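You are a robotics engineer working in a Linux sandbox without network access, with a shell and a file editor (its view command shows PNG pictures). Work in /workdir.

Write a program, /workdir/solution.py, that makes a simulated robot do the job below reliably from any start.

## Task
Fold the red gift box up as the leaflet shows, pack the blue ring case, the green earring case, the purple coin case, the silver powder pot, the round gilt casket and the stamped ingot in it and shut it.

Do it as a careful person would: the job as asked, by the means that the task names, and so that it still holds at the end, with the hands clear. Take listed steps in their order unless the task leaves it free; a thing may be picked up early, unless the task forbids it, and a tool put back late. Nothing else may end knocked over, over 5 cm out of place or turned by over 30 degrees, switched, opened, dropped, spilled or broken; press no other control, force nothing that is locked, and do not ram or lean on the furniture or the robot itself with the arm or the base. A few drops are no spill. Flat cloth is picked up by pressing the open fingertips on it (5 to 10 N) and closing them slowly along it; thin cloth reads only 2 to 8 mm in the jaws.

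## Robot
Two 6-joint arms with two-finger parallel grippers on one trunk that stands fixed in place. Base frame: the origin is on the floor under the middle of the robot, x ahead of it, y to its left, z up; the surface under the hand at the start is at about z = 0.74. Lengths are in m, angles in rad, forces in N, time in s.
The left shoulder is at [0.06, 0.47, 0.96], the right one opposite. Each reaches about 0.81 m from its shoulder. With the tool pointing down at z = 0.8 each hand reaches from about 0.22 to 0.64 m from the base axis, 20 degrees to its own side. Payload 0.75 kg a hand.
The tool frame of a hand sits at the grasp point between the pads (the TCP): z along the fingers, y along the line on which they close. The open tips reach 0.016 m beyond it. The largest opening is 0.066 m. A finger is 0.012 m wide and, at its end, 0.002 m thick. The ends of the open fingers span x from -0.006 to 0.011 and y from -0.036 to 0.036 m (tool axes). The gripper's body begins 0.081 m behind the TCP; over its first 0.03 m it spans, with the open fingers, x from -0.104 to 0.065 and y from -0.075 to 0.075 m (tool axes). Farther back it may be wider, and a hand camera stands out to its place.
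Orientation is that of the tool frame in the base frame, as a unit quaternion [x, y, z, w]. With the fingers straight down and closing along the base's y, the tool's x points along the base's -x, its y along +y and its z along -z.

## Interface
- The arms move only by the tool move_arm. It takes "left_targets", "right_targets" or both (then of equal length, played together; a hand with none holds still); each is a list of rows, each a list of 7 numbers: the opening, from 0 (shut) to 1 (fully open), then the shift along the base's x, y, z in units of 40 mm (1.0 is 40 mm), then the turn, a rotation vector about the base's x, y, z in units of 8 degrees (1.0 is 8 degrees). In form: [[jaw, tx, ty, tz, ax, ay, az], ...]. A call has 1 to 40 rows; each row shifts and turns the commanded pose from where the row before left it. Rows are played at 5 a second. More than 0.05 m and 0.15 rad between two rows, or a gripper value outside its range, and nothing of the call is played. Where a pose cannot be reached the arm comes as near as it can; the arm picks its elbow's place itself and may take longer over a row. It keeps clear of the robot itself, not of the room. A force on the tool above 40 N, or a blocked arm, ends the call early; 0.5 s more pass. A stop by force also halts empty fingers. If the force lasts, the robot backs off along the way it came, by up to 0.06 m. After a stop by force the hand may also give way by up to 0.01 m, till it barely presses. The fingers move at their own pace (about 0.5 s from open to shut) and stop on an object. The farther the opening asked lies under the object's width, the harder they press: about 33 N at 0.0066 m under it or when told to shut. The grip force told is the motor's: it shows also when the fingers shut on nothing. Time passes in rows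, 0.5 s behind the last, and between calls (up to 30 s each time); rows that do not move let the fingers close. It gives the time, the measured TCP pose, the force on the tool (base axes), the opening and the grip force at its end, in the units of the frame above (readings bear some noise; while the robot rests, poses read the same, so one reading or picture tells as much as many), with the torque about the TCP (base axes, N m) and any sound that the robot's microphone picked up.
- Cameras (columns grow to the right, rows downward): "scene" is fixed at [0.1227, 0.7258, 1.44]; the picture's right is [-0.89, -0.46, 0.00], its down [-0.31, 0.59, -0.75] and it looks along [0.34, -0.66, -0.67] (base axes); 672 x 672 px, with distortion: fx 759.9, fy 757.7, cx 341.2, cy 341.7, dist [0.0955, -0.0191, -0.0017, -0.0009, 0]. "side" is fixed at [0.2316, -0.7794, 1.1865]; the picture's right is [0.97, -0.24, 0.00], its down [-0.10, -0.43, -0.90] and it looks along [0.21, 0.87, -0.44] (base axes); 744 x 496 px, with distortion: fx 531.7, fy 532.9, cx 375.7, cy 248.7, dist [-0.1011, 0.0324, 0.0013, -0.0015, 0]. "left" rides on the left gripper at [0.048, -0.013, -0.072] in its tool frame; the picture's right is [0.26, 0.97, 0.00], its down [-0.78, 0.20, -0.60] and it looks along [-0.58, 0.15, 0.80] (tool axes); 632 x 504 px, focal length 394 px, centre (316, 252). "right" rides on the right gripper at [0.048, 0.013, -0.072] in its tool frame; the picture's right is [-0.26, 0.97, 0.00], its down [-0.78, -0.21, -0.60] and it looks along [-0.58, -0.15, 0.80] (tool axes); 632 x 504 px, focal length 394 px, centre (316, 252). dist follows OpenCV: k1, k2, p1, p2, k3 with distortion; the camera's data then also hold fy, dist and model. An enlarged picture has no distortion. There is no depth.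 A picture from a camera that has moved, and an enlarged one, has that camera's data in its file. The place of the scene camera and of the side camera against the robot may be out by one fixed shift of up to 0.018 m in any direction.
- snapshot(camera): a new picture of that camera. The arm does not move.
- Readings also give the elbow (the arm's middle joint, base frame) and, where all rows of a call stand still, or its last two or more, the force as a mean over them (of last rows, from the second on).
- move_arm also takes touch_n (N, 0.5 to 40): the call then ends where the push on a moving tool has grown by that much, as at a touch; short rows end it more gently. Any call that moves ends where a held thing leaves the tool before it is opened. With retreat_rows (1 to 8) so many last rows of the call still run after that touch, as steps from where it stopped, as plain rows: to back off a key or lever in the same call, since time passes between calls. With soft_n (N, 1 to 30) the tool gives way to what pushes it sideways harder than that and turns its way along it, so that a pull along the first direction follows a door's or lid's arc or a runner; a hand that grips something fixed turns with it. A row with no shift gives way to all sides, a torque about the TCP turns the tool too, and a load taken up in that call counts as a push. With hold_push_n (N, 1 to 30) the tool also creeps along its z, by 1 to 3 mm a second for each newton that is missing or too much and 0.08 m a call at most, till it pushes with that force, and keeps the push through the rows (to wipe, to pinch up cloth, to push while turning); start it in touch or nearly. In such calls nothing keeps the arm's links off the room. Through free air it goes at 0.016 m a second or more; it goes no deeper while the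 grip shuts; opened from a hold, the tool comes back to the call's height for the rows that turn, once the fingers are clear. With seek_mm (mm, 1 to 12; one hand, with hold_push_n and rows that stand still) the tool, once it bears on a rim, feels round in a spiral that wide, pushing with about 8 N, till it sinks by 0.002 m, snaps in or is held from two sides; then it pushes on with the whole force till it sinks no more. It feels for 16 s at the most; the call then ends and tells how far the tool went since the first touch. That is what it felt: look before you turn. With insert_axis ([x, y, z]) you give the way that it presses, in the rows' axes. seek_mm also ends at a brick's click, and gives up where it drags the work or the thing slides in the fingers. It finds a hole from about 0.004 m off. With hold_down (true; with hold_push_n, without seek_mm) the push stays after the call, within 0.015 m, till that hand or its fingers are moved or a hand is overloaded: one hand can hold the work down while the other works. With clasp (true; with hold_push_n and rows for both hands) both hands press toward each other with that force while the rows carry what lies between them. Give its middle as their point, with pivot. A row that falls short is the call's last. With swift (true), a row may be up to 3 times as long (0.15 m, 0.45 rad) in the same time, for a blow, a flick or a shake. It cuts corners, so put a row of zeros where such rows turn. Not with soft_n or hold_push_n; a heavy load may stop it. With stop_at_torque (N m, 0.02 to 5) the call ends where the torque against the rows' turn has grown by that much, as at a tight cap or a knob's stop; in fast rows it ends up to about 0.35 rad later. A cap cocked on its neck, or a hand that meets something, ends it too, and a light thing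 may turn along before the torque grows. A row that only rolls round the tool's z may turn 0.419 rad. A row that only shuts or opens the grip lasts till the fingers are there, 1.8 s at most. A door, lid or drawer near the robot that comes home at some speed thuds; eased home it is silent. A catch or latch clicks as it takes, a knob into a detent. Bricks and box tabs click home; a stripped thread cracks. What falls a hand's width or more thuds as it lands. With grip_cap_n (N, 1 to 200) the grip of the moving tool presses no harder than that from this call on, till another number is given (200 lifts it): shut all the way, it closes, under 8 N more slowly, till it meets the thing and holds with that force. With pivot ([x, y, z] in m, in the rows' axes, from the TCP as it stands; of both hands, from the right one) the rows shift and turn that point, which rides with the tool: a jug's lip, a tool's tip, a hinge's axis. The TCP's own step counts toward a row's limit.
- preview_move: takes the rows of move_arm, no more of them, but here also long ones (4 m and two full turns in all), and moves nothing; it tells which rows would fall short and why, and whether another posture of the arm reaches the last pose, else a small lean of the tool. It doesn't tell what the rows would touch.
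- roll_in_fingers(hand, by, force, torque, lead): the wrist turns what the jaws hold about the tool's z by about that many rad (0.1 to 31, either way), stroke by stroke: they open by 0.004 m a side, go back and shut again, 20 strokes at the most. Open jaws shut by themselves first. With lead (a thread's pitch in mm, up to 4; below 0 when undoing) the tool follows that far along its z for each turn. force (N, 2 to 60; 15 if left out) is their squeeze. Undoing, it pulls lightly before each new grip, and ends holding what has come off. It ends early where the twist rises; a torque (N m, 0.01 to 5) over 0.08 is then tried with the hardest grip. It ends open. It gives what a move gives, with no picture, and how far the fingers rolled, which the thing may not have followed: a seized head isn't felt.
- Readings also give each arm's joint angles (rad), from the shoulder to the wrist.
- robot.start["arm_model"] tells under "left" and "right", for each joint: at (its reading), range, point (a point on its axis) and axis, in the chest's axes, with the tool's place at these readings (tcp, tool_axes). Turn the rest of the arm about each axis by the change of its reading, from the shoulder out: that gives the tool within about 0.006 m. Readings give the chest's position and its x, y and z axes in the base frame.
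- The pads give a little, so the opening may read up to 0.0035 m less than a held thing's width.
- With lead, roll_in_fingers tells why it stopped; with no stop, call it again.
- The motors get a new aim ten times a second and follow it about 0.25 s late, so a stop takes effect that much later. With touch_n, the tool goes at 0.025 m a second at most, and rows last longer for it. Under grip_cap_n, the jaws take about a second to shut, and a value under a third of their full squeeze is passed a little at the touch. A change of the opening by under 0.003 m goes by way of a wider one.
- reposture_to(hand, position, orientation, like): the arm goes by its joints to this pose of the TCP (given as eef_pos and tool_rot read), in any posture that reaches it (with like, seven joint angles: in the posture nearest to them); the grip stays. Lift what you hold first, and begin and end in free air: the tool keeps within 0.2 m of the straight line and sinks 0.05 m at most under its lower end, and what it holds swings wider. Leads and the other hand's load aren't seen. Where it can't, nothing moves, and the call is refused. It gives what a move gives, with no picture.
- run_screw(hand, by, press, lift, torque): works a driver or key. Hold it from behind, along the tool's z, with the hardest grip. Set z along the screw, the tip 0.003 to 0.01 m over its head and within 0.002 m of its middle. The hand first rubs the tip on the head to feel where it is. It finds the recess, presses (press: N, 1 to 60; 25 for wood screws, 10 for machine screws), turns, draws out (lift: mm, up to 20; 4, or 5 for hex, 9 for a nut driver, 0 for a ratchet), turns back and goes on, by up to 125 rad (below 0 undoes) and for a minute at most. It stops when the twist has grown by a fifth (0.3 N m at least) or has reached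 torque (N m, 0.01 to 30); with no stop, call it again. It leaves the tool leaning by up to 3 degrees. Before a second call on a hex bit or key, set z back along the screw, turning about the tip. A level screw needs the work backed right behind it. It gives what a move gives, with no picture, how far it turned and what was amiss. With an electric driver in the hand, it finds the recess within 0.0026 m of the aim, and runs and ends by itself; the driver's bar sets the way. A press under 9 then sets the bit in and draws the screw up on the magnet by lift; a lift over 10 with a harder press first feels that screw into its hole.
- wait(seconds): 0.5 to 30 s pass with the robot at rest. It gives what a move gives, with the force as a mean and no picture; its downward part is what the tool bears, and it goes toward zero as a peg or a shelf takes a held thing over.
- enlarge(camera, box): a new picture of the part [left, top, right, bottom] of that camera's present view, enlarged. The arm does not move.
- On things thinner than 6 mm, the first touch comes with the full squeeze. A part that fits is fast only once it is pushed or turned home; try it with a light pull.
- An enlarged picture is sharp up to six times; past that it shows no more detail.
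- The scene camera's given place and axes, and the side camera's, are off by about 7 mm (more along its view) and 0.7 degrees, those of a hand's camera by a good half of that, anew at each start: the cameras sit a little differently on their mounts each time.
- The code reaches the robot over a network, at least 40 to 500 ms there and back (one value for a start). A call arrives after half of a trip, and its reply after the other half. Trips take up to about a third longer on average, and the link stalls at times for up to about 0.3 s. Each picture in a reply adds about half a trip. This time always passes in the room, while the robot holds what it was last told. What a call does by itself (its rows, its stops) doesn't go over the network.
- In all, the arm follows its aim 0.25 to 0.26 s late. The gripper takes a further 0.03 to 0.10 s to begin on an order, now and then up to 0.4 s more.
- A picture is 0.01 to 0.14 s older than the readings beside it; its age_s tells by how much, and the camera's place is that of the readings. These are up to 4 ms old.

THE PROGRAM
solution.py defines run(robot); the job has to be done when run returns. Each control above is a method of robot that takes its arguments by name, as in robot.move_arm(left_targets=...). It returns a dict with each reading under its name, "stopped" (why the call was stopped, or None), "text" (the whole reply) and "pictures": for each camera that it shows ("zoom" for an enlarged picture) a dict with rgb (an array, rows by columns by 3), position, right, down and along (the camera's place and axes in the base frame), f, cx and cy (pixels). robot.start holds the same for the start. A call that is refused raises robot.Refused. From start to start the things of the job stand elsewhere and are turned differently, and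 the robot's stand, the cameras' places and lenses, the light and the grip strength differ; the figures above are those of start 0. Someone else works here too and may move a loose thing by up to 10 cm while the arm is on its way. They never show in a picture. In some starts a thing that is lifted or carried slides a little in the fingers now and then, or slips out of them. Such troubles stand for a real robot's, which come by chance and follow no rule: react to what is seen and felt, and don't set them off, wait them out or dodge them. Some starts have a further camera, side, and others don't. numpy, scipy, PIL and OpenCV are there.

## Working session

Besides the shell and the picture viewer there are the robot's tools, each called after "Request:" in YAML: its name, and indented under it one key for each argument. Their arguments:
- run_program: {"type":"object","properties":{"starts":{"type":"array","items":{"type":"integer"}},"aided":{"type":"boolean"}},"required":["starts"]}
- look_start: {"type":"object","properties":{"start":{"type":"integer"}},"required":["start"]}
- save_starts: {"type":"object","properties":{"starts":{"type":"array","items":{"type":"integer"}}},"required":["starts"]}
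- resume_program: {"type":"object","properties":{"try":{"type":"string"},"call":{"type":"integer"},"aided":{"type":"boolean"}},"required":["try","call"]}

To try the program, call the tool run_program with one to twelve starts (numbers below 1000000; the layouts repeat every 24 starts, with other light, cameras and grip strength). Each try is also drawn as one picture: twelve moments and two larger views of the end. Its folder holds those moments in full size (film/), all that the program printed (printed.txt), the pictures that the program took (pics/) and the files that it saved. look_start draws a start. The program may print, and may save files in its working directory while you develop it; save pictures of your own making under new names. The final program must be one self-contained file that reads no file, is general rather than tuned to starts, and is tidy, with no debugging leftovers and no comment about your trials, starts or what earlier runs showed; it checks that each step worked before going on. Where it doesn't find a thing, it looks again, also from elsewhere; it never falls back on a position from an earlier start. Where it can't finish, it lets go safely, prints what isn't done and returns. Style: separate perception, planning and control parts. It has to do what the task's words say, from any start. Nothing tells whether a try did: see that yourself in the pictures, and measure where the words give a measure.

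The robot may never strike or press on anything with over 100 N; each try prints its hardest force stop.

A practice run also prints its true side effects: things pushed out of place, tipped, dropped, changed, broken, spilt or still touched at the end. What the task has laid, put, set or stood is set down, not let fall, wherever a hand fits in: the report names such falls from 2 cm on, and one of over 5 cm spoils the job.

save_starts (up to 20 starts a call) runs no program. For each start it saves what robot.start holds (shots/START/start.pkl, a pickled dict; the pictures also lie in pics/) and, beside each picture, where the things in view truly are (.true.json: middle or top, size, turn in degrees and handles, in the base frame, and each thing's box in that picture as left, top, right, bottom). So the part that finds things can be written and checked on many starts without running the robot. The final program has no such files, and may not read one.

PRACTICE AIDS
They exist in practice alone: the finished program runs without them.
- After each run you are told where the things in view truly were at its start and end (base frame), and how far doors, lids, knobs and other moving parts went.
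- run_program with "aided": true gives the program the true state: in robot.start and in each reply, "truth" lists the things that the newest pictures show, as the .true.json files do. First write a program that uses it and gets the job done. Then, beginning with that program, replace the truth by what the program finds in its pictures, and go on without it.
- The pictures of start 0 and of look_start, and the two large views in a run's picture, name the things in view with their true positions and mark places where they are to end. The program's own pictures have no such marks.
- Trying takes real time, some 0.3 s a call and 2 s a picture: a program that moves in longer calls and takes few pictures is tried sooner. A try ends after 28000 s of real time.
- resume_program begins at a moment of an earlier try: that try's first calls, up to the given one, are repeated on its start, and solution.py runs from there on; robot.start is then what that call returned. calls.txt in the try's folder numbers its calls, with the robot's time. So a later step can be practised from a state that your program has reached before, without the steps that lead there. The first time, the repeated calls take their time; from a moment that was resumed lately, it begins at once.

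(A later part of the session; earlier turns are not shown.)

```bash
cd /workdir && cat src/job.py src/fold.py
```

```text
UP=np.array([0,0,1.0])
class Job:
    def __init__(s,robot):
        s.robot=robot; s.est=Estimate(); s.arms=Arms(robot,s.est); s.left,s.right=s.arms.hands
    def at(s,x,y,z):
        R,p=s.est.box(); return p+R@np.array([x,y,z])/1000
    def way(s,x,y,z=0): return s.est.box()[0]@np.array([x,y,z],float)
    def middle_of(s,name):
        R,t=panel_poses(s.est.angles())[name]; return s.at(*(R@np.r_[np.mean(PANELS[name][3][0],0),0]+t*1000))
    def viewpoint(s,h,point,distance,R):
        Rm,pm=s.est.mount(h.name); return point-R@Rm[:,2]*distance-R@(pm-TIP),R
    def view_of(s,h,point,distance,R):
        for back in np.arange(0,0.2,0.02):
            pose=s.viewpoint(h,point+back*unit((shoulder(h.name)-point)*[1,1,0]),distance,R)
            if reaches(h,[pose]): return pose
        raise Failed('no view')
    def home(s,h): return np.array([0.33,0.36*h.side,0.95]),aim(-20*h.side,80)
    def survey(s):
        A,E=s.arms,s.est; pics=s.robot.start['pictures']
        E.x[E.BOX],share=find_blank([View(p) for p in pics.values()]); print('blank',E.x[E.BOX],share)
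        for h in A.hands: A.repose(h,*s.home(h))
        for az,pitch,roll,far in((45,75,0,.27),(75,62,45,.24),(20,62,-60,.24),(45,88,60,.22)):
            rows={}
            for h in A.hands:
                k=-h.side; rows[h]=h.swing(*s.view_of(h,s.at(0,180 if k<0 else -70,0),far,aim(az*k,pitch,roll*k)))
            A.move(rows,learn=True)
            for h in A.hands: A.look(h)
FLAPS={'side+':((96.6,0),(1,0),46.4,40),'side-':((-96.6,0),(-1,0),46.4,40),'wing+':((92,194),(1,0),38.5,8),'wing-':((-92,194),(-1,0),38.5,8),
       'flap':((0,244),(0,1),38.5,20),'inner':((0,-119.5),(0,-1),49.5,10),'front':((0,-69),(0,-1),47,0)}
def rest_after(angle): return 0.6*max(0.0,angle-13)
def fold_for(rest): return rest/0.6+13
def touch_gap(width,inset,angle,tilt):
    """The opening (mm) at which the outer finger touches a flap, the inner tip standing inset mm inside the crease."""
    a,t=np.radians([angle,tilt]); r=np.linspace(0,width,60)
    x=inset+r*np.cos(a)+1.5*np.sin(a); z=r*np.sin(a)-1.5-1.5*np.cos(a)-1.8*np.sin(t)
    across,up=x*np.cos(t)+z*np.sin(t),z*np.cos(t)-x*np.sin(t)
    return across[up>=min(0,up.max())].max()
def reaches(hand,poses,margin=0.014):
    for p,R in poses:
        q=hand.solve(p+margin*unit((p-shoulder(hand.name))*[1,1,0]),R)
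        if q is None or hand.solve(p,R) is None or hand.solve(p,R)[1]>1.16: return False
    return True
class Grip:
    """Tool poses astride one crease: the inner fingertip stands on the card and is the pivot."""
    def __init__(s,job,hand,at,out,along,lean,width=0):
        s.job=job; s.hand=hand; s.at=at; s.way=out; s.along=along; s.lean=lean; s.width=width; s.place()
    def place(s):
        s.out=s.job.way(*s.way); s.axis=np.cross(s.out,UP); c=s.job.at(*s.at,THICK)
        s.home=s.axis*np.sign(s.axis@(shoulder(s.hand.name)-c)); s.crease=c+s.home*s.along/1000
        lam=np.radians(s.lean); z=-UP*np.cos(lam)-s.home*np.sin(lam); x=s.home*np.cos(lam)-UP*np.sin(lam); s.R=np.stack([x,np.cross(z,x),z],1)
    def pivot(s,inset): return s.crease-s.out*inset/1000
    def pose(s,inset,gap,tilt,lift=0.0):
        T=turn(s.axis*np.radians(tilt))
        return s.pivot(inset)+(T@(s.out*gap/2-s.R[:,0]*5*np.sign(s.lean))+UP*(lift+1.8*max(0,np.sin(np.radians(tilt)))))/1000,T@s.R
    def settle(s,inset,gap,tilt):
        """Takes the place where the fingertips have come to stand as the pivot."""
        s.crease=s.crease+np.clip(s.hand.now()[0]-s.pose(inset,gap,tilt)[0],-0.004,0.004)
def choose_grip(job,name,keys,hands=None,least=4):
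    at,out,width,along=FLAPS[name]
    for lean in range(least,40,2):
        for hand in hands or job.arms.hands:
            g=Grip(job,hand,at,out,along,lean,width)
            if reaches(hand,keys(g)): return g
    raise Failed(f'no hand reaches the {name}')
def crease_keys(g): return [g.pose(10,62,-4),g.pose(10,62,0,55),g.pose(14,38,50),g.pose(44,30,42),g.pose(44,66,0,55)]
def land(J,g,inset,gap,tilt,force):
    A,h=J.arms,g.hand
    A.move({h:h.line(*g.pose(inset,gap,tilt,55),gap=gap/1000)+h.line(*g.pose(inset,gap,tilt,7),speed=0.1)},learn=True,grip_cap_n=30); g.idle=h.T.copy()
    A.move({h:h.line(*g.pose(inset,gap,tilt),n=2,push=-UP*10,at=g.pivot(inset-6))},tag='land')
    g.settle(inset,gap,tilt)
    return h.line(*g.pose(inset,gap,tilt),n=1,push=-UP*force,at=g.pivot(inset-6))
def leave(J,g,inset,gap,tilt):
    A,h=J.arms,g.hand; wide=min(66,gap+14)
    A.move({h:h.line(*g.pose(inset,gap,tilt,2),n=1,push=np.zeros(3))+h.line(*g.pose(inset,wide,tilt,5),n=2,gap=wide/1000)+h.line(*g.pose(inset,wide,0,55),speed=0.12,gap=WIDE)},grip_cap_n=30)
    if A.blocked: A.move({h:h.line(h.aimed()[0]+UP*0.02,gap=WIDE)+h.line(*g.pose(inset,66,0,55))})
def prise(J,g,rest,trim):
    A,h=J.arms,g.hand; P=J.P
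    edge=g.width*np.cos(np.radians(rest))+1.5*np.sin(np.radians(rest)); inset=min(P['a1'] if rest<8 else P['a2'],59.5-edge); gap=inset+edge+6.5
    tilt=-np.degrees(3/gap)-0.8+trim if rest<8 else -1.5
    rows=land(J,g,inset,gap,tilt,P['F'])
    for _ in range(6):
        lever=-(h.T-g.idle)@g.axis; print('   lever',round(lever,2),'tilt',round(tilt,1))
        if A.blocked or lever>0.08: break
        tilt+=0.7 if lever<-0.3 else 0.45; A.move({h:h.line(*g.pose(inset,gap,tilt),n=1,push=-UP*10,at=g.pivot(inset-6))},tag='level'); g.settle(inset,gap,tilt)
        rows=h.line(*g.pose(inset,gap,tilt),n=1,push=-UP*P['F'],at=g.pivot(inset-6))
    if A.blocked: leave(J,g,inset,gap,tilt); return rest
    A.move({h:rows+h.line(*g.pose(inset,inset+edge,tilt),n=3,gap=0)+h.stay(1)},grip_cap_n=P['N'],tag='shut')
    if A.blocked or h.opening*1000<edge-8: leave(J,g,inset,h.opening*1000,tilt); return rest
    rise=np.degrees(np.arctan2(g.width*np.sin(np.radians(rest))-1.5,inset+edge))-tilt
    def held(t):
        inside=inset*np.interp(t,[15,45],[1,0.4]); psi=np.radians(rise+t); angle=psi+np.arcsin(inside/g.width*np.sin(psi))
        return np.degrees(angle),inside,(inside*np.cos(psi)+g.width*np.cos(angle-psi))*np.cos(np.radians(rise))-1
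    tilts=np.linspace(tilt,P['tilt'],10)[1:]; drags=np.interp(tilts,[tilt,5,40],[0,2,P['drag']]); poses=[g.pose(held(t)[1]+d,held(t)[2],t) for t,d in zip(tilts,drags)]; told=np.array([held(t)[2]-12 for t in tilts])/1000; angle,inset,gap=held(tilts[-1])
    A.move({h:h.path(poses[:2],gap=told[:2],push=-UP*P['F']-g.out*P['pull'],at=g.pivot(-14))+h.path(poses[2:],gap=told[2:])},tag=f'turn->{angle:.0f},{gap:.0f}')
    tilt=np.degrees(rotvec(h.now()[1]@g.R.T)@g.axis); gap=h.opening*1000; g.crease=g.crease-g.out*P['drag']/1000; g.settle(inset,gap,tilt)
    leave(J,g,inset,gap,tilt)
    return rest_after(angle)
def wrap(J,g,rest,goal,dwell=0):
    A,h=J.arms,g.hand; P=J.P
    edge=g.width*np.cos(np.radians(rest))+1.5; inset=min(g.width+1,61-edge); gap=66
    top=min(goal,146 if inset<g.width-12 else 178)
    angles=np.linspace(rest,top,22)[1:]; tilts=np.interp(angles,[rest,min(rest+62,122),135,180],[0,42,42,P['end']])
    gaps=np.array([touch_gap(g.width,inset,a,t) for a,t in zip(angles,tilts)])
    rows=land(J,g,inset,gap,0,P['Fw'])
    if A.blocked: leave(J,g,inset,gap,0); return rest
    poses=[g.pose(inset,w,t) for w,t in zip(gaps,tilts)]; told=(gaps-np.linspace(1,2,len(gaps)))/1000
    rows+=h.line(*g.pose(inset,inset+edge,0),n=1,gap=(inset+edge)/1000)+h.path(poses[:13],gap=told[:13],push=-UP*(P['Fw']+2),at=g.pivot(inset-10))
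    A.move({h:rows+h.path(poses[13:],gap=told[13:],push=-UP*(P['Fw']+5),at=g.pivot(inset-gaps[-1]*0.5))},tag=f'wrap a{inset:.0f}->{top:.0f},{gaps[-1]:.0f}')
    if A.blocked: leave(J,g,inset,h.opening*1000,20); return rest_after(top-20)
    if dwell: A.read(J.robot.wait(seconds=dwell)); A.n+=1; h_=A.report(h,f'dwell{dwell}')
    A.move({h:h.path(poses[-2::-3],gap=gaps[-2::-3]/1000,push=-UP*6,at=g.pivot(inset))+h.line(*g.pose(inset,66,0,55),speed=0.12,gap=WIDE,push=np.zeros(3))})
    return rest_after(top)
def angle_of(J,name):
    a=J.est.angles(); return a[name]+(a['top'] if name=='inner' else 0)
def locate(J,h,watch=None):
    """Looks from where the hand is, then from farther off, till the picture shows the box."""
    A,E=J.arms,J.est
    if A.look(h,watch=watch): return True
    back=h.aimed(); point=J.middle_of(watch) if watch else J.at(0,30,0); k=-h.side
    for az,pitch,roll in((45,75,0),(75,62,45),(20,62,-60)):
        pose=J.viewpoint(h,point,0.25,aim(az*k,pitch,roll*k))
        if h.solve(*pose) is None: continue
        A.move({h:h.line(h.aimed()[0]+UP*0.03,gap=WIDE)+h.swing(*pose)},learn=True); E.disturb(0.012,4)
        if A.look(h,watch=watch): A.move({h:h.swing(back[0]+UP*0.03,back[1])+h.line(*back)},learn=True); return True
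    raise Failed('the box is not where it should be')
def crease(J,name,target,goal,dwell=0,home=None):
    A,E=J.arms,J.est; g=choose_grip(J,name,crease_keys); h=g.hand; print('==',name,h.name,'lean',g.lean); trim=0
    A.move({h:h.swing(*g.pose(10,62,0,85),gap=WIDE)+h.line(*g.pose(10,62,0,55))},learn=True); locate(J,h)
    for _ in range(8):
        rest=angle_of(J,name)
        if rest>=target: break
        if home is not None and np.any(np.abs(E.x[E.BOX]-home)>(0.022,0.03,0.14)):
            A.move({h:h.line(h.aimed()[0]+UP*0.04)}); park(J,h); settle_at(J,home,'side-'); g=choose_grip(J,name,crease_keys); h=g.hand
            A.move({h:h.swing(*g.pose(10,62,0,85),gap=WIDE)+h.line(*g.pose(10,62,0,55))},learn=True); locate(J,h)
        g=choose_grip(J,name,crease_keys,[h],g.lean)
        guess=prise(J,g,rest,trim) if rest<J.P['sw'] else wrap(J,g,rest,goal,dwell)
        E.disturb(0.007,2.5)
        if name=='inner': E.expect('top',guess/2-3,3); E.expect(name,guess/2-3,20)
        else: E.expect(name,guess,30)
        if name[:4]=='side' and guess>75:
            for ear in('fear','bear'): E.expect(ear+name[-1],-6,5)
        locate(J,h,name); print('   guess',round(guess)); trim-=0.4
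        if rest>60 and angle_of(J,name)<rest+2: break
    A.move({h:h.line(h.aimed()[0]+UP*0.04)})
def park(J,*hands): J.arms.move({h:h.swing(*J.home(h)) for h in hands})
def choose_hold(J,h,at,least,height=0):
    for tilt,lean in sorted(((t,l) for t in range(least,50,4) for l in range(0,30,4)),key=lambda c:np.hypot(*c)):
        g=Grip(J,h,at,(0,h.side),0,lean); g.tilt=-tilt; g.crease=g.crease+UP*height/1000
        if reaches(h,[g.pose(0,0,-tilt),g.pose(0,0,-tilt,75)]): return g
    raise Failed(f'the {h.name} hand cannot hold the card down')
def hold(J,g,force,lean=np.zeros(3)):
    A,h=J.arms,g.hand
    A.move({h:h.swing(*g.pose(0,0,g.tilt,75),gap=0.0)+h.line(*g.pose(0,0,g.tilt,8))},learn=True,grip_cap_n=30)
    A.move({h:h.line(*g.pose(0,0,g.tilt),n=2,push=-UP*7)},tag='land'); g.settle(0,0,g.tilt)
    return {h:h.line(*g.pose(0,0,g.tilt),n=1,push=lean-UP*force)}
def let_go(J,*hands):
    for h in hands: h.goal=h.q
    J.arms.move({h:h.line(h.aimed()[0]+UP*0.003,n=1,push=np.zeros(3))+h.line(h.aimed()[0]+UP*0.075) for h in hands})
def wall_pose(g,angle,depth,back=0.0,tilt=None):
    a=np.radians(angle); r=g.width-depth+back
    return g.pose(-r*np.cos(a),0,angle-90 if tilt is None else tilt,r*np.sin(a)-1.5)
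def carry(J,to,name,hands=None):
    """Slides the box to a new place, holding it by a standing wall."""
    A,E=J.arms,J.est; to=np.array(to,float)
    def moved(pose,u):
        b0=E.x[E.BOX]; b=b0+(to-b0)*u; T=rot_z(b[2]-b0[2]); return np.r_[b[:2],0]+T@(pose[0]-np.r_[b0[:2],0]),T@pose[1]
    angle=E.angles()[name]; keys=lambda g:[p for d in(0,70) for p in(wall_pose(g,angle,20,d),moved(wall_pose(g,angle,20,d),1))]
    g=choose_grip(J,name,keys,hands,0); h=g.hand; print('== carry',h.name,g.lean,E.x[E.BOX],to); grasp=wall_pose(g,angle,20)
    A.move({h:h.swing(*wall_pose(g,angle,20,70),gap=0.04)+h.line(*wall_pose(g,angle,20,30))},learn=True,grip_cap_n=30)
    A.move({h:h.line(*grasp)+h.stay(3,gap=0)},tag='grasp')
    start=h.now(); n=int(max(np.linalg.norm(moved(start,1)[0]-start[0])/0.012,abs(to[2]-E.x[32])/0.05))+1
    A.move({h:h.path([moved(start,k/n) for k in range(1,n+1)])},tag='carry')
    end=h.now(); yaw=rotvec(end[1]@start[1].T)[2]; E.disturb(0.004,2,np.r_[(end[0]+rot_z(yaw)@(np.r_[E.x[30:32],0]-start[0]))[:2],E.x[32]+yaw]); print('   felt',E.x[E.BOX])
    A.move({h:h.stay(2,gap=0.03)+h.line(end[0]-end[1][:,2]*0.08,gap=WIDE)}); locate(J,h)
    return h
def ear_pose(J,name,angle,flip,lean,back=0.0):
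    s=1 if name[-1]=='+' else -1; end=1 if name[0]=='b' else -1
    R,t=panel_poses({'side'+name[-1]:87,name:angle})[name]; RB,pB=J.est.box(); r=42 if end<0 else 38
    tool=RB@R@rot_z(np.radians(lean))@frame([-s,0,0],[0,0,flip])
    return pB+RB@(R@np.array([s*(96.6+26),end*(66+r),1.5])/1000+t)-tool[:,2]*back/1000,tool
def fold_ear(J,h,name,dwell=0):
    A,E=J.arms,J.est; side='side'+name[-1]; top=J.P['ear']; start=E.angles()[name]
    def poser(flip,first,last): return lambda a,b=0:ear_pose(J,name,a,flip,np.interp(a,[70,top],[first,last]),b)
    def fits(way):
        pose=poser(*way); poses=[pose(start,90),pose(80,70)]+[pose(a) for a in np.linspace(start,top,7)]
        if not reaches(h,poses): return False
        qs=np.array([h.solve(*p) for p in poses[2:]]); return np.abs(np.diff(qs,axis=0)).max()<1 and np.abs(qs[:,5]).max()<2.98
    leans=(0,-6,6,-12,12,-18,18,-24,24); ways=sorted(((f,a,b) for f in(1,-1) for a in leans for b in leans),key=lambda w:abs(w[1]-w[2])+0.4*abs(w[1])+0.4*abs(w[2]))
    way=next(filter(fits,ways),None); print('==',name,h.name,way)
    if way is None: raise Failed('ear out of reach')
    pose=poser(*way)
    A.move({h:h.line(h.aimed()[0]*[1,1,0]+UP*max(h.aimed()[0][2],pose(0,90)[0][2]))+h.swing(*pose(start,90),gap=WIDE)+h.line(*pose(start,55))},learn=True,grip_cap_n=12); A.look(h)
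    A.move({h:h.line(*pose(start),gap=0.04)+h.stay(4,gap=0)},tag='grasp')
    A.move({h:h.path([pose(a) for a in np.linspace(start,top,22)[1:]])},tag='roll')
    if dwell: A.read(J.robot.wait(seconds=dwell)); A.n+=1; h_=A.report(h,f'dwell{dwell}')
    rest=rest_after(top)
    A.move({h:h.path([pose(a) for a in np.linspace(top,rest,9)[1:]])+h.stay(2,gap=0.026)+h.line(*pose(rest,30))+h.line(*pose(rest,70),gap=WIDE)+h.stay(1)},tag='off')
    E.disturb(0.004,1.5); E.expect(name,rest,30); E.expect(side,E.angles()[side],4); locate(J,h,name)
def sweep(g,keys,step=7):
    """Steps along keys of (Y, height, gap, tilt, push along Y, push down) for the inner fingertip."""
    h=g.hand; steps=[]; keys=np.array([tuple(k)+(0,)*(6-len(k)) for k in keys],float); sign=-g.way[1]
    for a,b in zip(keys,keys[1:]):
        n=int(max(np.hypot(*(b-a)[:2]),abs(b-a)[3]*1.3,abs(b-a)[2]/1.5)/step)+1; between=[a+(b-a)*k/n for k in range(1,n+1)]
        steps+=h.path([across(g,*k[:4]) for k in between],gap=[k[2]/1000 for k in between],push=g.job.way(0,b[4],-b[5]))
    return steps
def across(g,y,z,gap,tilt): return g.pose((g.at[1]-y)*g.way[1],gap,tilt,z-3)
RAISE=[(y+22,z+20,30,-42) for y,z in((-182,34),(-180,6),(-154,6),(-149,26),(-139,47),(-120,69),(-96,82),(-70,87),(-64,87),(-100,85),(-135,80),(-178,78))]
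def roll_keys(s):
    keys=[(-156,98,30,-42),(-140,44,0,-42),(-122,42,0,-42),(-104,46+s/3,0,-42),(-86,52+s*0.8,20,-42,2,0)]
    for top,inner,more,tilt,clear,side,down in((0,20,0,-40,25,8,1),(40,22,1,-36,12,7,6),(75,25,2,-24,4,3,11),(95,40,3,-10,0,0,12),(95,65,5,-3,-0.5,0,12),(92,88,10,0,-0.5,0,12)):
        t,a=np.radians([top,top+inner]); y,z=np.array([-69,48.5])+7*np.array([np.sin(t),np.cos(t)])+(s+more)*np.array([np.sin(a),np.cos(a)])+1.5*np.array([-np.cos(a),np.sin(a)])
        keys.append((y,z,(y+70.5)/np.cos(np.radians(tilt))+clear,tilt,side,down))
    return keys
def front_grip(J): return choose_grip(J,'front',lambda g:[across(g,*k[:4]) for k in RAISE+roll_keys(14)],[J.right],0)
def raise_front(J):
    A,h=J.arms,J.right; g=front_grip(J); print('== raise lean',g.lean)
    A.move({h:h.swing(*across(g,-160,85,30,-42),gap=WIDE)+h.stay(1)},learn=True); A.look(h); g.place()
    A.move({h:h.line(*across(g,*RAISE[0]),gap=0.03)},learn=True,grip_cap_n=40)
    for i,j in((0,2),(2,4),(4,8),(8,11)): A.move({h:sweep(g,RAISE[i:j+1],7 if j<9 else 14)},tag=f'raise{j}')
def roll_front(J,s):
    A,E,h=J.arms,J.est,J.right; g=front_grip(J); keys=roll_keys(s); print('== roll',s,g.lean)
    A.move({h:h.line(*across(g,*keys[0]))+sweep(g,keys[:2],14)},learn=True,grip_cap_n=40)
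    for i,j in((1,4),(4,5),(5,6),(6,7),(7,8),(8,9),(9,10)):
        A.move({h:sweep(g,keys[i:j+1],5 if j>4 else 8)},tag=f'roll{j}')
        if A.blocked: break
    y,z=keys[-1][:2]; A.zoom('side',J.at(0,-69,30),0.13)
    if not A.blocked: A.move({h:h.stay(2,gap=0)+h.line(*across(g,y-1,z-4,9,0),n=3,push=-UP*20)+h.stay(2)},tag='down',grip_cap_n=18)
    h.goal=h.q; p,R=h.aimed()
    A.move({h:h.stay(2,push=np.zeros(3))+h.line(p+J.way(0,0.004),gap=0.034)+h.stay(1)+h.line(p+UP*0.085,gap=WIDE)},tag='off',grip_cap_n=30); A.zoom('side',J.at(0,-69,30),0.13)
    E.disturb(0.004,1.5)
def lid_point(back,lid,along,out=0.0):
    """Y and height (mm) of a point off the lid's outside, so far along it from its hinge."""
    b=np.radians(back); a=np.radians(back+lid)
    return np.array([69,1.5])+47*np.array([np.cos(b),np.sin(b)])+along*np.array([np.cos(a),np.sin(a)])+out*np.array([np.sin(a),-np.cos(a)])
def lift_lid(J,top=45):
    A,E,h=J.arms,J.est,J.left; fold=E.angles()['flap']
    def pose(g,angle,back=0):
        tilt=np.interp(angle,[0,top],[fold-90,fold-90+top-12]); y,z=lid_point(angle,0,128)+(20+back)*np.array([-np.sin(np.radians(tilt)),np.cos(np.radians(tilt))])
        return g.pose(244-y,0,tilt,z-3)
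    g=choose_grip(J,'flap',lambda g:[pose(g,0),pose(g,0,70),pose(g,top),pose(g,20,60)],[h],0); print('== lift lid',g.lean)
    A.move({h:h.swing(*pose(g,0,70),gap=WIDE)},learn=True); locate(J,h); g.place()
    A.move({h:h.line(*pose(g,0),gap=0.03)+h.stay(4,gap=0)},grip_cap_n=10,tag='grasp')
    A.move({h:h.path([pose(g,a) for a in np.linspace(0,top,12)[1:]])},tag='lift'); A.zoom('side',J.at(0,100,50),0.18)
    A.move({h:h.path([pose(g,a) for a in np.linspace(top,19,6)[1:]])+h.stay(2,gap=0.04)+h.line(*pose(g,19,60),gap=WIDE)},tag='lower'); A.zoom('side',J.at(0,100,50),0.18)
def shut_lid(J):
    A,E,L,R=J.arms,J.est,J.left,J.right
    on=lambda back,lid,along,tilt,*push:(*lid_point(back,lid,along,1.5),0,tilt,*push)
    up=[(262,110,0,-50),(250,22,0,-50),(222,22,0,-50)]+[on(b,b/12,88,-50,-1,0) for b in(15,30,45,60,75,92)]
    over=[up[-1]]+[on(92,a,np.interp(a,[8,90],[88,112]),np.interp(a,[8,90],[-50,-40]),-2,a/30) for a in(20,35,50,66)]
    down=[over[-1],on(91,76,108,-41,-2,4)]; home=[down[-1],on(90,84,110,-40,-2,6),on(90,91,112,-40,-2,10)]
    g=choose_grip(J,'flap',lambda g:[across(g,*k[:4]) for k in up+over+home],[L],0)
    stop=[(-95,100,0,-40),(-84,28,0,-40),(-73,28,0,-40)]; guide=[stop[-1],(-80,45,0,-40),(-74,57,0,-40),(-53,56,0,-40)]; away=[guide[-1],(-75,58,0,-40),(-80,45,0,-40),stop[-1]]
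    f=choose_grip(J,'front',lambda g:[across(g,*k[:4]) for k in stop+guide],[R],0); print('== shut',g.lean,f.lean)
    A.move({L:L.swing(across(g,*up[0])[0]+UP*0.05,across(g,*up[0])[1],gap=0)+L.line(*across(g,*up[0])),R:R.swing(*across(f,*stop[0]),gap=0)},learn=True,grip_cap_n=30)
    A.move({L:sweep(g,up[:2],14),R:sweep(f,stop,12)},learn=True)
    for keys in(up[1:5],up[4:],over[:3],over[2:]): A.move({L:sweep(g,keys,9)},tag='lid')
    A.zoom('side',J.at(0,-20,50),0.14)
    A.move({R:sweep(f,guide,8)},tag='guide'); A.move({L:sweep(g,down,5)},tag='in'); A.zoom('side',J.at(0,-20,50),0.14)
    A.move({R:sweep(f,away,8)},tag='away'); A.move({L:sweep(g,home,5)+L.stay(3)},tag='home'); A.zoom('side',J.at(0,-20,50),0.14)
    A.move({L:L.stay(2,push=-UP*22)+L.stay(15)},tag='press')
    A.move({L:L.stay(2,push=np.zeros(3))+L.line(L.aimed()[0]+J.way(0,0.01,0.02),speed=0.04)},tag='ease'); A.zoom('side',J.at(0,-20,50),0.14)
    A.move({L:L.line(L.aimed()[0]+J.way(0,0.07,0.10)),R:R.line(R.aimed()[0]+J.way(0,-0.04,0.05))},tag='off')
def hold_pose(point,closing,lean):
    y=np.array([np.cos(closing),np.sin(closing),0]); return point,frame(turn(y*np.radians(lean))@-UP,y)
def pack(J,h,item,slot):
    A,E=J.arms,J.est; at=np.r_[item['centre'][:2],TABLE+0.006]; to=J.at(*slot,9); yaw=np.radians(item['yaw']); ways=[]
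    turns=np.radians(np.arange(0,360,15)) if item['round'] else yaw+np.radians([90,270] if item['size'][0]>item['size'][1] else[0,90,180,270])
    for a in turns:
        for b in E.x[32]+np.array([-np.pi,0]):
            for lean in range(-32,33,4):
                poses=[hold_pose(at+UP*z,a,lean) for z in(0,0.07)]+[hold_pose(to+UP*z,b,lean) for z in(0.09,0)]
                if reaches(h,poses) and max(abs(h.solve(*p)[5]) for p in poses)<2.9:
                    ways.append((abs(lean)+3*abs(h.solve(*poses[1])[5])+3*abs(h.solve(*poses[2])[5]),a,b,lean))
    if not ways: raise Failed('item out of reach')
    _,a,b,lean=min(ways); print('== pack',item['name'],np.degrees([a,b]).round(),lean)
    A.move({h:h.swing(*hold_pose(at+UP*0.13,a,lean),gap=WIDE)+h.line(at+UP*0.045)},learn=True,grip_cap_n=25); A.dump(h,'item'); A.snap(h)
    A.move({h:h.line(at)+h.stay(5,gap=0)},tag='grasp'); wide=h.opening
    A.move({h:h.line(at+UP*0.13)+h.swing(*hold_pose(to+UP*0.13,b,lean))+h.line(to+UP*0.06)},learn=True,tag='over')
    A.move({h:h.line(to,speed=0.07,push=-UP*3)},tag='set')
    A.move({h:h.stay(3,gap=wide+0.008,push=np.zeros(3))+h.line(to+UP*0.12)},tag='left')
def settle_at(J,to,name,hands=None,slack=(0.008,0.008,0.05)):
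    if np.any(np.abs(J.est.x[J.est.BOX]-to)>slack): carry(J,to,name,hands); park(J,J.left,J.right)
def slide(J,to):
    """Drags the flat blank to a new place under one fingertip of each hand."""
    A,E=J.arms,J.est; b0=E.x[E.BOX].copy(); spots={J.left:np.array([0,0.18,0.003]),J.right:np.array([0,-0.092,0.003])}; tool={}
    def place(h,u): b=b0+(to-b0)*u; return np.r_[b[:2],TABLE]+rot_z(b[2])@spots[h]
    for h in spots:
        d=place(h,0.5)-shoulder(h.name); options=[aim(np.degrees(np.arctan2(d[1],d[0])),pitch) for pitch in range(80,50,-3)]
        tool[h]=next((R for R in options if reaches(h,[(place(h,u)+UP*z,R) for u in(0,1) for z in(0,0.08)])),None)
        if tool[h] is None: raise Failed('the blank is out of reach')
    print('== slide',[round(np.degrees(np.arccos(-R[2,2]))) for R in tool.values()],b0)
    A.move({h:h.swing(place(h,0)+UP*0.08,R,gap=0)+h.line(place(h,0)+UP*0.008) for h,R in tool.items()},learn=True,grip_cap_n=30)
    A.move({h:h.line(place(h,0),n=2,push=-UP*8) for h in spots},tag='land'); start={h:h.now()[0] for h in spots}; n=int(max(np.linalg.norm(place(h,1)-place(h,0)) for h in spots)/0.009)+2
    steps={}
    for h,R in tool.items():
        way=[(start[h]+place(h,k/n)-place(h,0),R) for k in range(1,n+1)]; steps[h]=h.path(way[:2],push=unit(way[-1][0]-start[h])*3-UP*10)+h.path(way[2:]+way[-1:])
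    A.move(steps,tag='drag')
    ends=[place(h,0)+h.now()[0]-start[h] for h in spots]; d=ends[0]-ends[1]; yaw=np.arctan2(-d[0],d[1])
    E.disturb(0.008,2,np.r_[(ends[1]-rot_z(yaw)@spots[J.right])[:2],yaw]); print('   felt',E.x[E.BOX]); let_go(J,*spots)
    A.move({h:h.swing(*J.view_of(h,J.at(0,180 if h.side>0 else -70,0),0.25,aim(-45*h.side,75)),gap=WIDE) for h in spots},learn=True)
    for h in spots: locate(J,h)
```

```bash
cd /workdir && cat src/dev.py src/geo.py e14.py mk.sh lg.sh lg2.sh util.py; sed -n '/ROLL/,/^    def lift_lid/p' src_019/fold.py | head -80
```

```text
import builtins,json,time,pickle,base64
np.set_printoptions(precision=4,suppress=True,linewidth=200)
def print(*a):
    with open('log.txt','a') as f: builtins.print(*a,file=f)
ALIAS={'left side':'side-','right side':'side+','left front ear':'fear-','right front ear':'fear+','left back ear':'bear-','right back ear':'bear+','front wall':'front','wall top':'top','inner wall':'inner','back wall':'back','lid':'lid','left lid wing':'wing-','right lid wing':'wing+','lid flap':'flap'}
def _note(s,r):
    for t in r.get('truth',[]): s.T[t['name'].replace('red gift box ','')]=t
    if 'truth' in r: s.last=r['truth']
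def _true(s):
    L=getattr(s,'last',[]); b=[t for t in L if t['name']=='red gift box']
    return ' '.join(f"{ALIAS[t['name'][13:]]}={t['now']:.0f}" for t in L if 'now' in t and abs(t['now'])>0.7 and t['name'][13:] in ALIAS)+''.join(f" B{t['centre']},{t['yaw']:.0f},t{t['tilt']}" for t in b)
def _report(s,h,tag):
    p,R=h.aimed(); pn,Rn=h.now(); qc=ik(h.name,*h.cmd); RB,pB=s.est.box()
    with open('data.jsonl','a') as f: f.write(json.dumps(dict(h=h.name,tag=tag,goal=h.goal.tolist(),qc=None if qc is None else qc.tolist(),q=h.q.tolist(),sense=h.sense.tolist(),F=h.F.tolist(),T=h.T.tolist(),t=s.r['t'],load=h.load.tolist()))+'\n')
    f=lambda v,k=1:'['+' '.join(f'{a:.{k}f}' for a in v)+']'
    if tag!='free': print(f"#{s.n} {tag} {h.name[0]} e{f(RB.T@(pn-p)*1000)} r{f(RB.T@np.degrees(rotvec(Rn@R.T)))} F{f(RB.T@h.F,0)} o{h.opening*1000:.1f} g{h.grip:.0f} |",_true(s))
    for l in s.r['text'].split('\n'):
        if not l.startswith(('t:','left_','right_','chest','left joints','right joints','stops so far')): print('   TEXT',l[:200])
def _seen(s,h,view,ok):
    E=s.est; b=E.x[E.BOX]
    print(f'#{s.n} look {h.name[0]}',ok,E.info,E.own or '',f'B[{b[0]:.4f} {b[1]:.4f} {np.degrees(b[2]):.1f}]',' '.join(f'{k}={a:.0f}' for k,a in E.angles().items() if abs(a)>0.7),'|',_true(s))
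    cam,ang=E.shown; im=view.rgb.copy()
    for p in outline(view,cam,panel_poses(ang))[1]: cv2.circle(im,tuple(np.round(p*16).astype(int).tolist()),14,(0,255,255),-1,cv2.LINE_AA,4)
    cv2.imwrite(f'ov_{s.n:03d}_{h.name}.jpg',im[:,:,::-1])
def _zoom(s,cam,P,half):
    if cam not in s.robot.start['pictures']: return
    p=s.robot.start['pictures'][cam]
    d=np.asarray(P)-p['position']; z=d@p['along']; u=d@p['right']/z*p['f']+p['cx']; v=d@p['down']/z*p['f']+p['cy']; k=half/z*p['f']
    H,W=p['rgb'].shape[:2]
    r=s.robot.enlarge(camera=cam,box=[int(max(0,u-k)),int(max(0,v-k)),int(min(W,u+k)),int(min(H,v+k))]); s.n+=1; s.note(r); return r
def _dump(s,h,watch):
    with open('looks.pkl','ab') as f: pickle.dump(dict(n=s.n,h=h.name,q=h.q,opening=h.opening,watch=watch,est={k:v for k,v in s.est.__dict__.items() if k!='shown'}),f)
Arms.dump=_dump;Arms.note=_note;Arms.report=_report;Arms.zoom=_zoom;Arms.seen=_seen
KEYS={0: [0.3268, 0.1336, 0.9996], 1: [0.3229, 0.1442, 1.0485], 2: [0.3979, 0.2885, 1.0736], 3: [0.344, 0.074, 0.9979], 4: [0.3329, 0.1167, 1.016], 5: [0.3923, 0.1407, 0.9776], 6: [0.4352, 0.2692, 0.9967], 7: [0.3402, 0.0934, 1.0222], 8: [0.4315, 0.3505, 1.0445], 9: [0.3302, 0.1257, 1.0545], 10: [0.3354, 0.1098, 0.9993], 11: [0.3738, 0.1856, 0.9681], 12: [0.3305, 0.1244, 1.0437], 13: [0.2841, 0.0487, 1.0396], 14: [0.2737, 0.0919, 1.0631], 15: [0.2673, 0.1114, 1.0687], 16: [0.267, 0.1112, 1.0713], 17: [0.3266, 0.1328, 1.0021], 18: [0.3771, 0.178, 0.9736], 19: [0.3414, 0.0886, 1.0153], 20: [0.3289, 0.128, 0.994], 21: [0.3246, 0.1394, 0.9998], 22: [0.3741, 0.1848, 1.0186], 23: [0.365, 0.2027, 0.9985], 24: [0.3676, 0.1979, 1.0268], 25: [0.3695, 0.1943, 1.0158], 26: [0.3646, 0.2039, 1.0377], 27: [0.3439, 0.0742, 1.0095], 28: [0.3335, 0.1148, 1.0322], 29: [0.3812, 0.1691, 0.9858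], 30: [0.3767, 0.1791, 0.9975], 31: [0.3365, 0.1067, 0.9913], 32: [0.3948, 0.3421, 1.0567], 33: [0.3158, 0.1584, 1.0281], 34: [0.2774, 0.0823, 1.0675], 35: [0.3576, 0.2158, 0.9926], 36: [0.3492, 0.6863, 0.9757], 37: [0.3474, 0.0575, 0.9977], 38: [0.3305, 0.1231, 0.9993], 39: [0.338, 0.1014, 1.0116]}
def which(robot): return min(KEYS,key=lambda s:np.abs(np.array(KEYS[s])-robot.start['left_eef_pos']).sum())
def checkpoint(J,name):
    A=J.arms; st=dict(x=J.est.x,P=J.est.P,last=J.est.last,fingers=J.est.fingers,n=A.n,t=A.r['t'],pos=A.r['left_eef_pos'],k=getattr(J,'k',-1),extra=getattr(J,'extra',None),
        cams={k:{a:np.asarray(b) for a,b in p.items() if a!='rgb' and not isinstance(b,str) and b is not None}|{'shape':p['rgb'].shape} for k,p in J.robot.start['pictures'].items()} if not hasattr(A,'cams') else A.cams,
        hands=[dict(goal=h.goal,cmd=h.cmd,sense=h.sense,bias=h.bias,gap=h.gap,load=h.load) for h in A.hands])
    pickle.dump(st,open(f'ck_{name}.pkl','wb')); print('## checkpoint',name,'call',A.n,'t',A.r['t'])
def restore(robot):
    J=Job(robot); A=J.arms; st=min(pickle.loads(base64.b64decode(CK)),key=lambda st:np.abs(np.array(st['pos'])-robot.start['left_eef_pos']).sum()+np.abs(st['t']-robot.start['t'])*0.001)
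    J.est.x,J.est.P,J.est.last,J.est.fingers,A.n,A.cams,J.k,J.extra=st['x'],st['P'],st['last'],st['fingers'],st['n'],st['cams'],st['k'],st['extra']
    for h,d in zip(A.hands,st['hands']): h.__dict__.update(d)
    print('== restored',st['k'],st['t'],robot.start['t']); return J
def _zoom(s,cam,P,half):
    pics=getattr(s,'cams',None) or {k:dict(p,shape=p['rgb'].shape) for k,p in s.robot.start['pictures'].items()}
    p=pics.get(cam)
    if p is None: cam='scene'; p=pics[cam]
    d=np.asarray(P)-p['position']; z=d@p['along']; u=d@p['right']/z*p['f']+p['cx']; v=d@p['down']/z*p['f']+p['cy']; k=half/z*p['f']; H,W=p['shape'][:2]
    r=s.robot.enlarge(camera=cam,box=[int(max(0,u-k)),int(max(0,v-k)),int(min(W,u+k)),int(min(H,v+k))]); s.n+=1; s.note(r); return r
Arms.zoom=_zoom
_locate=locate
def from_truth(J):
    A,E=J.arms,J.est; A.note(J.robot.snapshot(camera='scene'))
    for k,n in ALIAS.items():
        if k in A.T: E.expect(n,A.T[k]['now'],2)
    b=A.T['red gift box']; t=np.r_[b['centre'][:2],np.radians(b['yaw'])]
    if np.any(np.abs(t-E.x[E.BOX])>(0.008,0.008,0.04)): E.disturb(0.003,1,t)
def locate(J,h,watch=None):
    if J.arms.look(h,watch=watch): return True
    print('   VISION FAILED, truth used'); from_truth(J); J.est.disturb(0.003,1); J.arms.look(h); return True
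DEAD=np.array([2.5,11.7,8,3.5,3.5,3.5])*1e-3
def sag(name,q):
    p,R,P,A=chain(name,q); pts=[(P[1]+P[2])/2,(P[2]+P[3])/2,P[3]+R[:,2]*0.09]; G=np.zeros(6)
    for pt,last,m in zip(pts,(1,2,5),(0.8,0.75,0.75)): G[:last+1]-=np.cross(A,pt-P)[:last+1,2]*9.81*m
    return G*[0,0.0027,0.0026,0.02,0.012,0]
STIFF=np.array([80,265,290,66,150,14.])
def unit(v): v=np.asarray(v,float); return v/np.linalg.norm(v)
def frame(z,y):
    z=unit(z); y=np.asarray(y,float); y=unit(y-z*(y@z)); return np.stack([np.cross(y,z),y,z],1)
def aim(az,pitch,roll=0):
    az,pitch,roll=np.radians([az,pitch,roll])
    z=np.array([np.cos(az)*np.cos(pitch),np.sin(az)*np.cos(pitch),-np.sin(pitch)])
    return frame(z,[-np.sin(az),np.cos(az),0])@rot_z(roll)
def rotvec(R): return Rot.from_matrix(R).as_rotvec()
def turn(v): return Rot.from_rotvec(v).as_matrix()
def stage(f,*a):
    try: f(*a)
    except Failed as e: print('FAILED',e)
def job(J):
    A,E=J.arms,J.est; L,R=A.hands; J.survey(); slide(J,np.array([0.43,0.06,0])); park(J,L,R); P=J.P; B=(0.405,0.06,0)
    crease(J,'side-',83,147,3); park(J,L,R); settle_at(J,B,'side-')
    crease(J,'side+',83,147,3,B); park(J,L,R); settle_at(J,(0.395,0.05,0),'side-',slack=(0.012,0.015,0.06))
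    A.move(hold(J,choose_hold(J,R,(25,-150),28),14))
    for n in('bear-','bear+'): fold_ear(J,L,n,2)
    park(J,L); let_go(J,R); park(J,R); settle_at(J,(0.405,-0.06,0),'side-'); A.move(hold(J,choose_hold(J,L,(25,200),24),14))
    for n in('fear-','fear+'): fold_ear(J,R,n)
    park(J,R); let_go(J,L); park(J,L); settle_at(J,(0.405,-0.06,0),'side-',slack=(0.015,0.015,0.08))
    crease(J,'inner',16,0); park(J,L,R); settle_at(J,(0.405,-0.05,0),'side-',slack=(0.025,0.025,0.12))
    A.move(hold(J,choose_hold(J,L,(10,45),40),22,J.way(0,-3))); raise_front(J)
    for s in(P['s'],9):
        roll_front(J,s); from_truth(J); print('clicks',A.clicks)
        if E.angles()['front']>80: break
    park(J,R); let_go(J,L); park(J,L)
    if E.angles()['front']<80: return
    A.move({R:R.swing(*J.view_of(R,J.at(0,0,0),0.25,aim(45,75)))},learn=True); locate(J,R); park(J,R); settle_at(J,(0.425,-0.03,0),'side-')
    for n,t,g in(('flap',*P['flap']),('wing-',*P['wing']),('wing+',*P['wing'])): stage(crease,J,n,t,g,3); park(J,L,R)
    settle_at(J,(0.41,0,0),'side-',slack=(0.012,0.015,0.06))
    A.move(hold(J,choose_hold(J,R,(0,0),22),14)); stage(lift_lid,J); let_go(J,R); park(J,L,R); from_truth(J)
    for h in A.hands: A.move({h:h.swing(*J.view_of(h,J.at(0,0,0),0.27,aim(-45*h.side,75)))},learn=True); locate(J,h); park(J,h)
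    for h,name,slot in((R,'stamped ingot',(-52,22)),(R,'purple coin case',(52,-25)),(R,'round gilt casket',(0,-25)),(L,'blue ring case',(52,25)),(L,'green earring case',(0,25)),(L,'silver powder pot',(-52,-29))):
        if name in A.T: stage(pack,J,h,dict(A.T[name],round=name[-3:] in('pot','ket')),slot)
        if name[0] in 'r' or name[:2]=='si': park(J,h)
    A.zoom('scene',J.at(0,20,30),0.16); shut_lid(J); park(J,L,R); A.read(J.robot.wait(seconds=5)); A.zoom('side',J.at(0,20,50),0.15); A.report(L,'end'); print('clicks',A.clicks)
def run(robot):
    J=Job(robot); J.k=which(robot); i=[3,7,10,12,13,15,16,17,19,20,27,31].index(J.k)
    J.P=dict(a1=11,a2=14,F=19,N=13,tilt=50,Fw=(19,22,24)[i%3],end=18,sw=33,ear=155,drag=6,pull=4,s=(11,15,20,15)[i%4],flap=((97,178),(82,158))[i//3%2],wing=((88,172),(76,150))[i//6]); print(J.P)
    try: job(J)
    except Exception as e:
        import traceback; print(traceback.format_exc()[-900:])
#!/bin/bash
# mk.sh eN.py [checkpoint files]
cd /workdir; e=$1; shift; cat src/kin.py src/geo.py src/card.py src/est.py src/ctl.py src/job.py src/fold.py $(ls src/more*.py 2>/dev/null) src/dev.py $e > solution.py
if [ $# -gt 0 ]; then python3 -c "
import sys,pickle,base64
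print('CK=',repr(base64.b64encode(pickle.dumps([pickle.load(open(f,'rb')) for f in sys.argv[1:]])).decode()))" "$@" >> solution.py; fi
python3 -c "import ast;ast.parse(open('solution.py').read())"
#!/bin/bash
# lg.sh RUN START [from-pattern]
f=$(ls -d /workdir/runs/$1_start$2*|head -1)/log.txt
awk -v p="${3:-==}" 'index($0,p){on=1} on' $f | sed -e 's/(the readings are from after the stop)//; s/ ; the commanded.*//; s/; the commanded.*//; s/ [a-z+-]*=-\?1\b//g; s/ B\[0\.[0-9]*, [^t]*t0$//; s/ True / /' | cut -c1-190
#!/bin/bash
# compact log: lg2.sh RUN START [from] : drops estimate angle lists & unrelated truth
./lg.sh "$@" | grep -vE "guess|lever|^ +(File|~|\^|try|Traceback)" | sed -E 's/ r\[[^]]*\]//; s/(\]) ([a-z+-]+=-?[0-9]+ )+\|/\1 |/' | cut -c1-${W:-130}
import numpy as np, cv2, json, pickle, glob
def load(s): return pickle.load(open(f'/workdir/shots/{s}/start.pkl','rb'))
def truth(s):
    d={}
    for f in glob.glob(f'/workdir/shots/{s}/pics/*.true.json'):
        for t in json.load(open(f))['things']: d[t['name']]=t
    return d
def loadpic(path):
    p=json.load(open(path[:-4]+'.json'))
    for k in ('position','right','down','along','dist'):
        if k in p: p[k]=np.array(p[k])
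    p['rgb']=cv2.imread(path)[:,:,::-1].copy()
    return p
def proj(p,P):
    P=np.asarray(P,float)-p['position']
    x=P@p['right'];y=P@p['down'];z=P@p['along']
    x=x/z;y=y/z
    if p.get('dist') is not None:
        k1,k2,p1,p2,k3=p['dist']; r2=x*x+y*y; g=1+k1*r2+k2*r2*r2+k3*r2**3
        x,y=x*g+2*p1*x*y+p2*(r2+2*x*x), y*g+p1*(r2+2*y*y)+2*p2*x*y
    return np.stack([x*p['f']+p['cx'],y*p.get('fy',p['f'])+p['cy']],-1)
def topdown(p,c,yaw,xr,yr,res,z=0.743):
    xs=np.arange(xr[0],xr[1],res); ys=np.arange(yr[0],yr[1],res)
    X,Y=np.meshgrid(xs,ys)
    cs,sn=np.cos(yaw),np.sin(yaw)
    P=np.stack([c[0]+cs*X-sn*Y,c[1]+sn*X+cs*Y,np.full_like(X,z)],-1)
    uv=proj(p,P).astype(np.float32)-0.5
    return cv2.remap(p['rgb'],uv[...,0],uv[...,1],cv2.INTER_LINEAR)
def save(n,im): cv2.imwrite(n,im[:,:,::-1] if im.ndim==3 else im)
def montage(ims,cols,size=None):
    if size: ims=[cv2.resize(i,size,interpolation=cv2.INTER_AREA) for i in ims]
    h=max(i.shape[0] for i in ims);w=max(i.shape[1] for i in ims)
    rows=(len(ims)+cols-1)//cols
    M=np.zeros((rows*h,cols*w,3),np.uint8)
    for k,i in enumerate(ims): M[k//cols*h:k//cols*h+i.shape[0],k%cols*w:k%cols*w+i.shape[1]]=i
    return M
ROLL=[(-180,30,0,-40),(-178,5,0,-40),(-158,6,0,-42),(-150,30,0,-48),(-130,56,0,-50),(-95,72,30,-45),(-66,72,60,-35),(-40,68,62,-25),(-36,53,56,-22),(-38,41,35,-18),(-45,31,26,-8),(-54,25,16,0),(-60.5,22,9,0)]
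def roll_path(g,keys,step=8):
    poses=[]; gaps=[]
    for a,b in zip(keys,keys[1:]):
        a,b=np.array(a,float),np.array(b,float); n=int(max(np.hypot(*(b-a)[:2]),abs(b-a)[3]*1.3,abs(b-a)[2]/1.5)/step)+1
        for k in range(1,n+1):
            y,z,gap,tilt=a+(b-a)*k/n; poses.append(g.pose(y+69,gap,tilt,z-3)); gaps.append(gap/1000)
    return poses,gaps
def roll_front(J):
    A,E,h=J.arms,J.est,J.right
    g=choose_grip(J,'front',lambda g:roll_path(g,ROLL)[0],[h],0); print('== front lean',g.lean)
    first=g.pose(-180+69,0,-40,60)
    A.move({h:h.swing(*first,gap=WIDE)+h.stay(1)},learn=True); A.look(h); g.place()
    A.move({h:h.line(*g.pose(-180+69,0,-40,27),gap=0)},learn=True,grip_cap_n=40)
    for i,j in((0,2),(2,4),(4,6),(6,7),(7,8),(8,9),(9,10),(10,11),(11,12)):
        poses,gaps=roll_path(g,ROLL[i:j+1]); A.move({h:h.path(poses,gap=gaps)},tag=f'roll{j}')
        if j in(6,9,11): A.zoom('side',J.at(0,-69,30),0.13)
    A.move({h:h.stay(3,gap=0)},tag='squeeze'); A.zoom('side',J.at(0,-69,30),0.13)
    A.move({h:h.line(*g.pose(6,0,0,15),n=3,push=-UP*16)},tag='down'); A.zoom('side',J.at(0,-69,30),0.13)
    A.move({h:h.line(*g.pose(8.5,12,0,19),n=1,push=np.zeros(3))+h.line(*g.pose(16,30,0,19),gap=0.03)+h.stay(1)+h.line(*g.pose(16,30,0,90),gap=WIDE)},tag='off'); A.zoom('side',J.at(0,-69,30),0.13)
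    for n in('side+','side-','front','top','inner','fear+','fear-'): E.expect(n,90,3)
    E.disturb(0.004,1.5)
def lid_point(back,lid,along,out=0.0):
    """Y and height (mm) of a point off the lid's outside, so far along it from its hinge."""
    b=np.radians(back); a=np.radians(back+lid)
    return np.array([69,1.5])+47*np.array([np.cos(b),np.sin(b)])+along*np.array([np.cos(a),np.sin(a)])+out*np.array([np.sin(a),-np.cos(a)])
def lift_lid(J,top=45):
    A,E,h=J.arms,J.est,J.left; fold=E.angles()['flap']
    def pose(g,angle,back=0):
        tilt=np.interp(angle,[0,top],[fold-90,fold-90+top-12]); y,z=lid_point(angle,0,128)+(20+back)*np.array([-np.sin(np.radians(tilt)),np.cos(np.radians(tilt))])
        return g.pose(244-y,0,tilt,z-3)
    g=choose_grip(J,'flap',lambda g:[pose(g,0),pose(g,0,70),pose(g,top),pose(g,20,60)],[h],0); print('== lift lid',g.lean)
    A.move({h:h.swing(*pose(g,0,70),gap=WIDE)},learn=True); locate(J,h); g.place()
    A.move({h:h.line(*pose(g,0),gap=0.03)+h.stay(4,gap=0)},grip_cap_n=10,tag='grasp')
    A.move({h:h.path([pose(g,a) for a in np.linspace(0,top,12)[1:]])},tag='lift'); A.zoom('side',J.at(0,100,50),0.18)
    A.move({h:h.path([pose(g,a) for a in np.linspace(top,19,6)[1:]])+h.stay(2,gap=0.04)+h.line(*pose(g,19,60),gap=WIDE)},tag='lower'); A.zoom('side',J.at(0,100,50),0.18)
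def push_lid(J,dwell):
    A,E,h=J.arms,J.est,J.left
    def pose(g,back,lid,along,tilt=-50):
        y,z=lid_point(back,lid,along,3); return g.pose(244-y,0,tilt,z-3)
    first=lambda g,z:g.pose(-22,0,-50,z)
    g=choose_grip(J,'flap',lambda g:[first(g,90),first(g,12),pose(g,55,20,110),pose(g,90,10,30)],[h],0); print('== push lid',g.lean)
    A.move({h:h.line(h.aimed()[0]+J.way(0,0.05))+h.swing(*first(g,90),gap=0)+h.line(*first(g,14))},learn=True,grip_cap_n=30)
    A.move({h:h.line(*pose(g,7,0,108))},tag='under')
    A.move({h:h.path([pose(g,a*0.8,a*0.2,108) for a in np.linspace(7,75,14)[1:]])},tag='up'); A.zoom('side',J.at(0,100,50),0.18)
    A.move({h:h.path([pose(g,60+30*u,15-5*u,108-78*u) for u in np.linspace(0,1,14)[1:]])},tag='slide'); A.zoom('side',J.at(0,60,50),0.18)
    A.move({h:h.line(*pose(g,93,14,30))},tag='on'); A.read(J.robot.wait(seconds=dwell)); A.n+=1; A.report(h,'dwelt')
    A.move({h:h.line(*pose(g,60,10,30))+h.line(h.aimed()[0]+J.way(0,0.07,0.02))+h.line(h.aimed()[0]+J.way(0,0.05,0.06))},tag='off'); A.zoom('side',J.at(0,60,50),0.18); A.report(h,'rest')
def settle_at(J,to,name,hands=None,slack=(0.008,0.008,0.05)):
    if np.any(np.abs(J.est.x[J.est.BOX]-to)>slack): carry(J,to,name,hands); park(J,J.left,J.right)
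```

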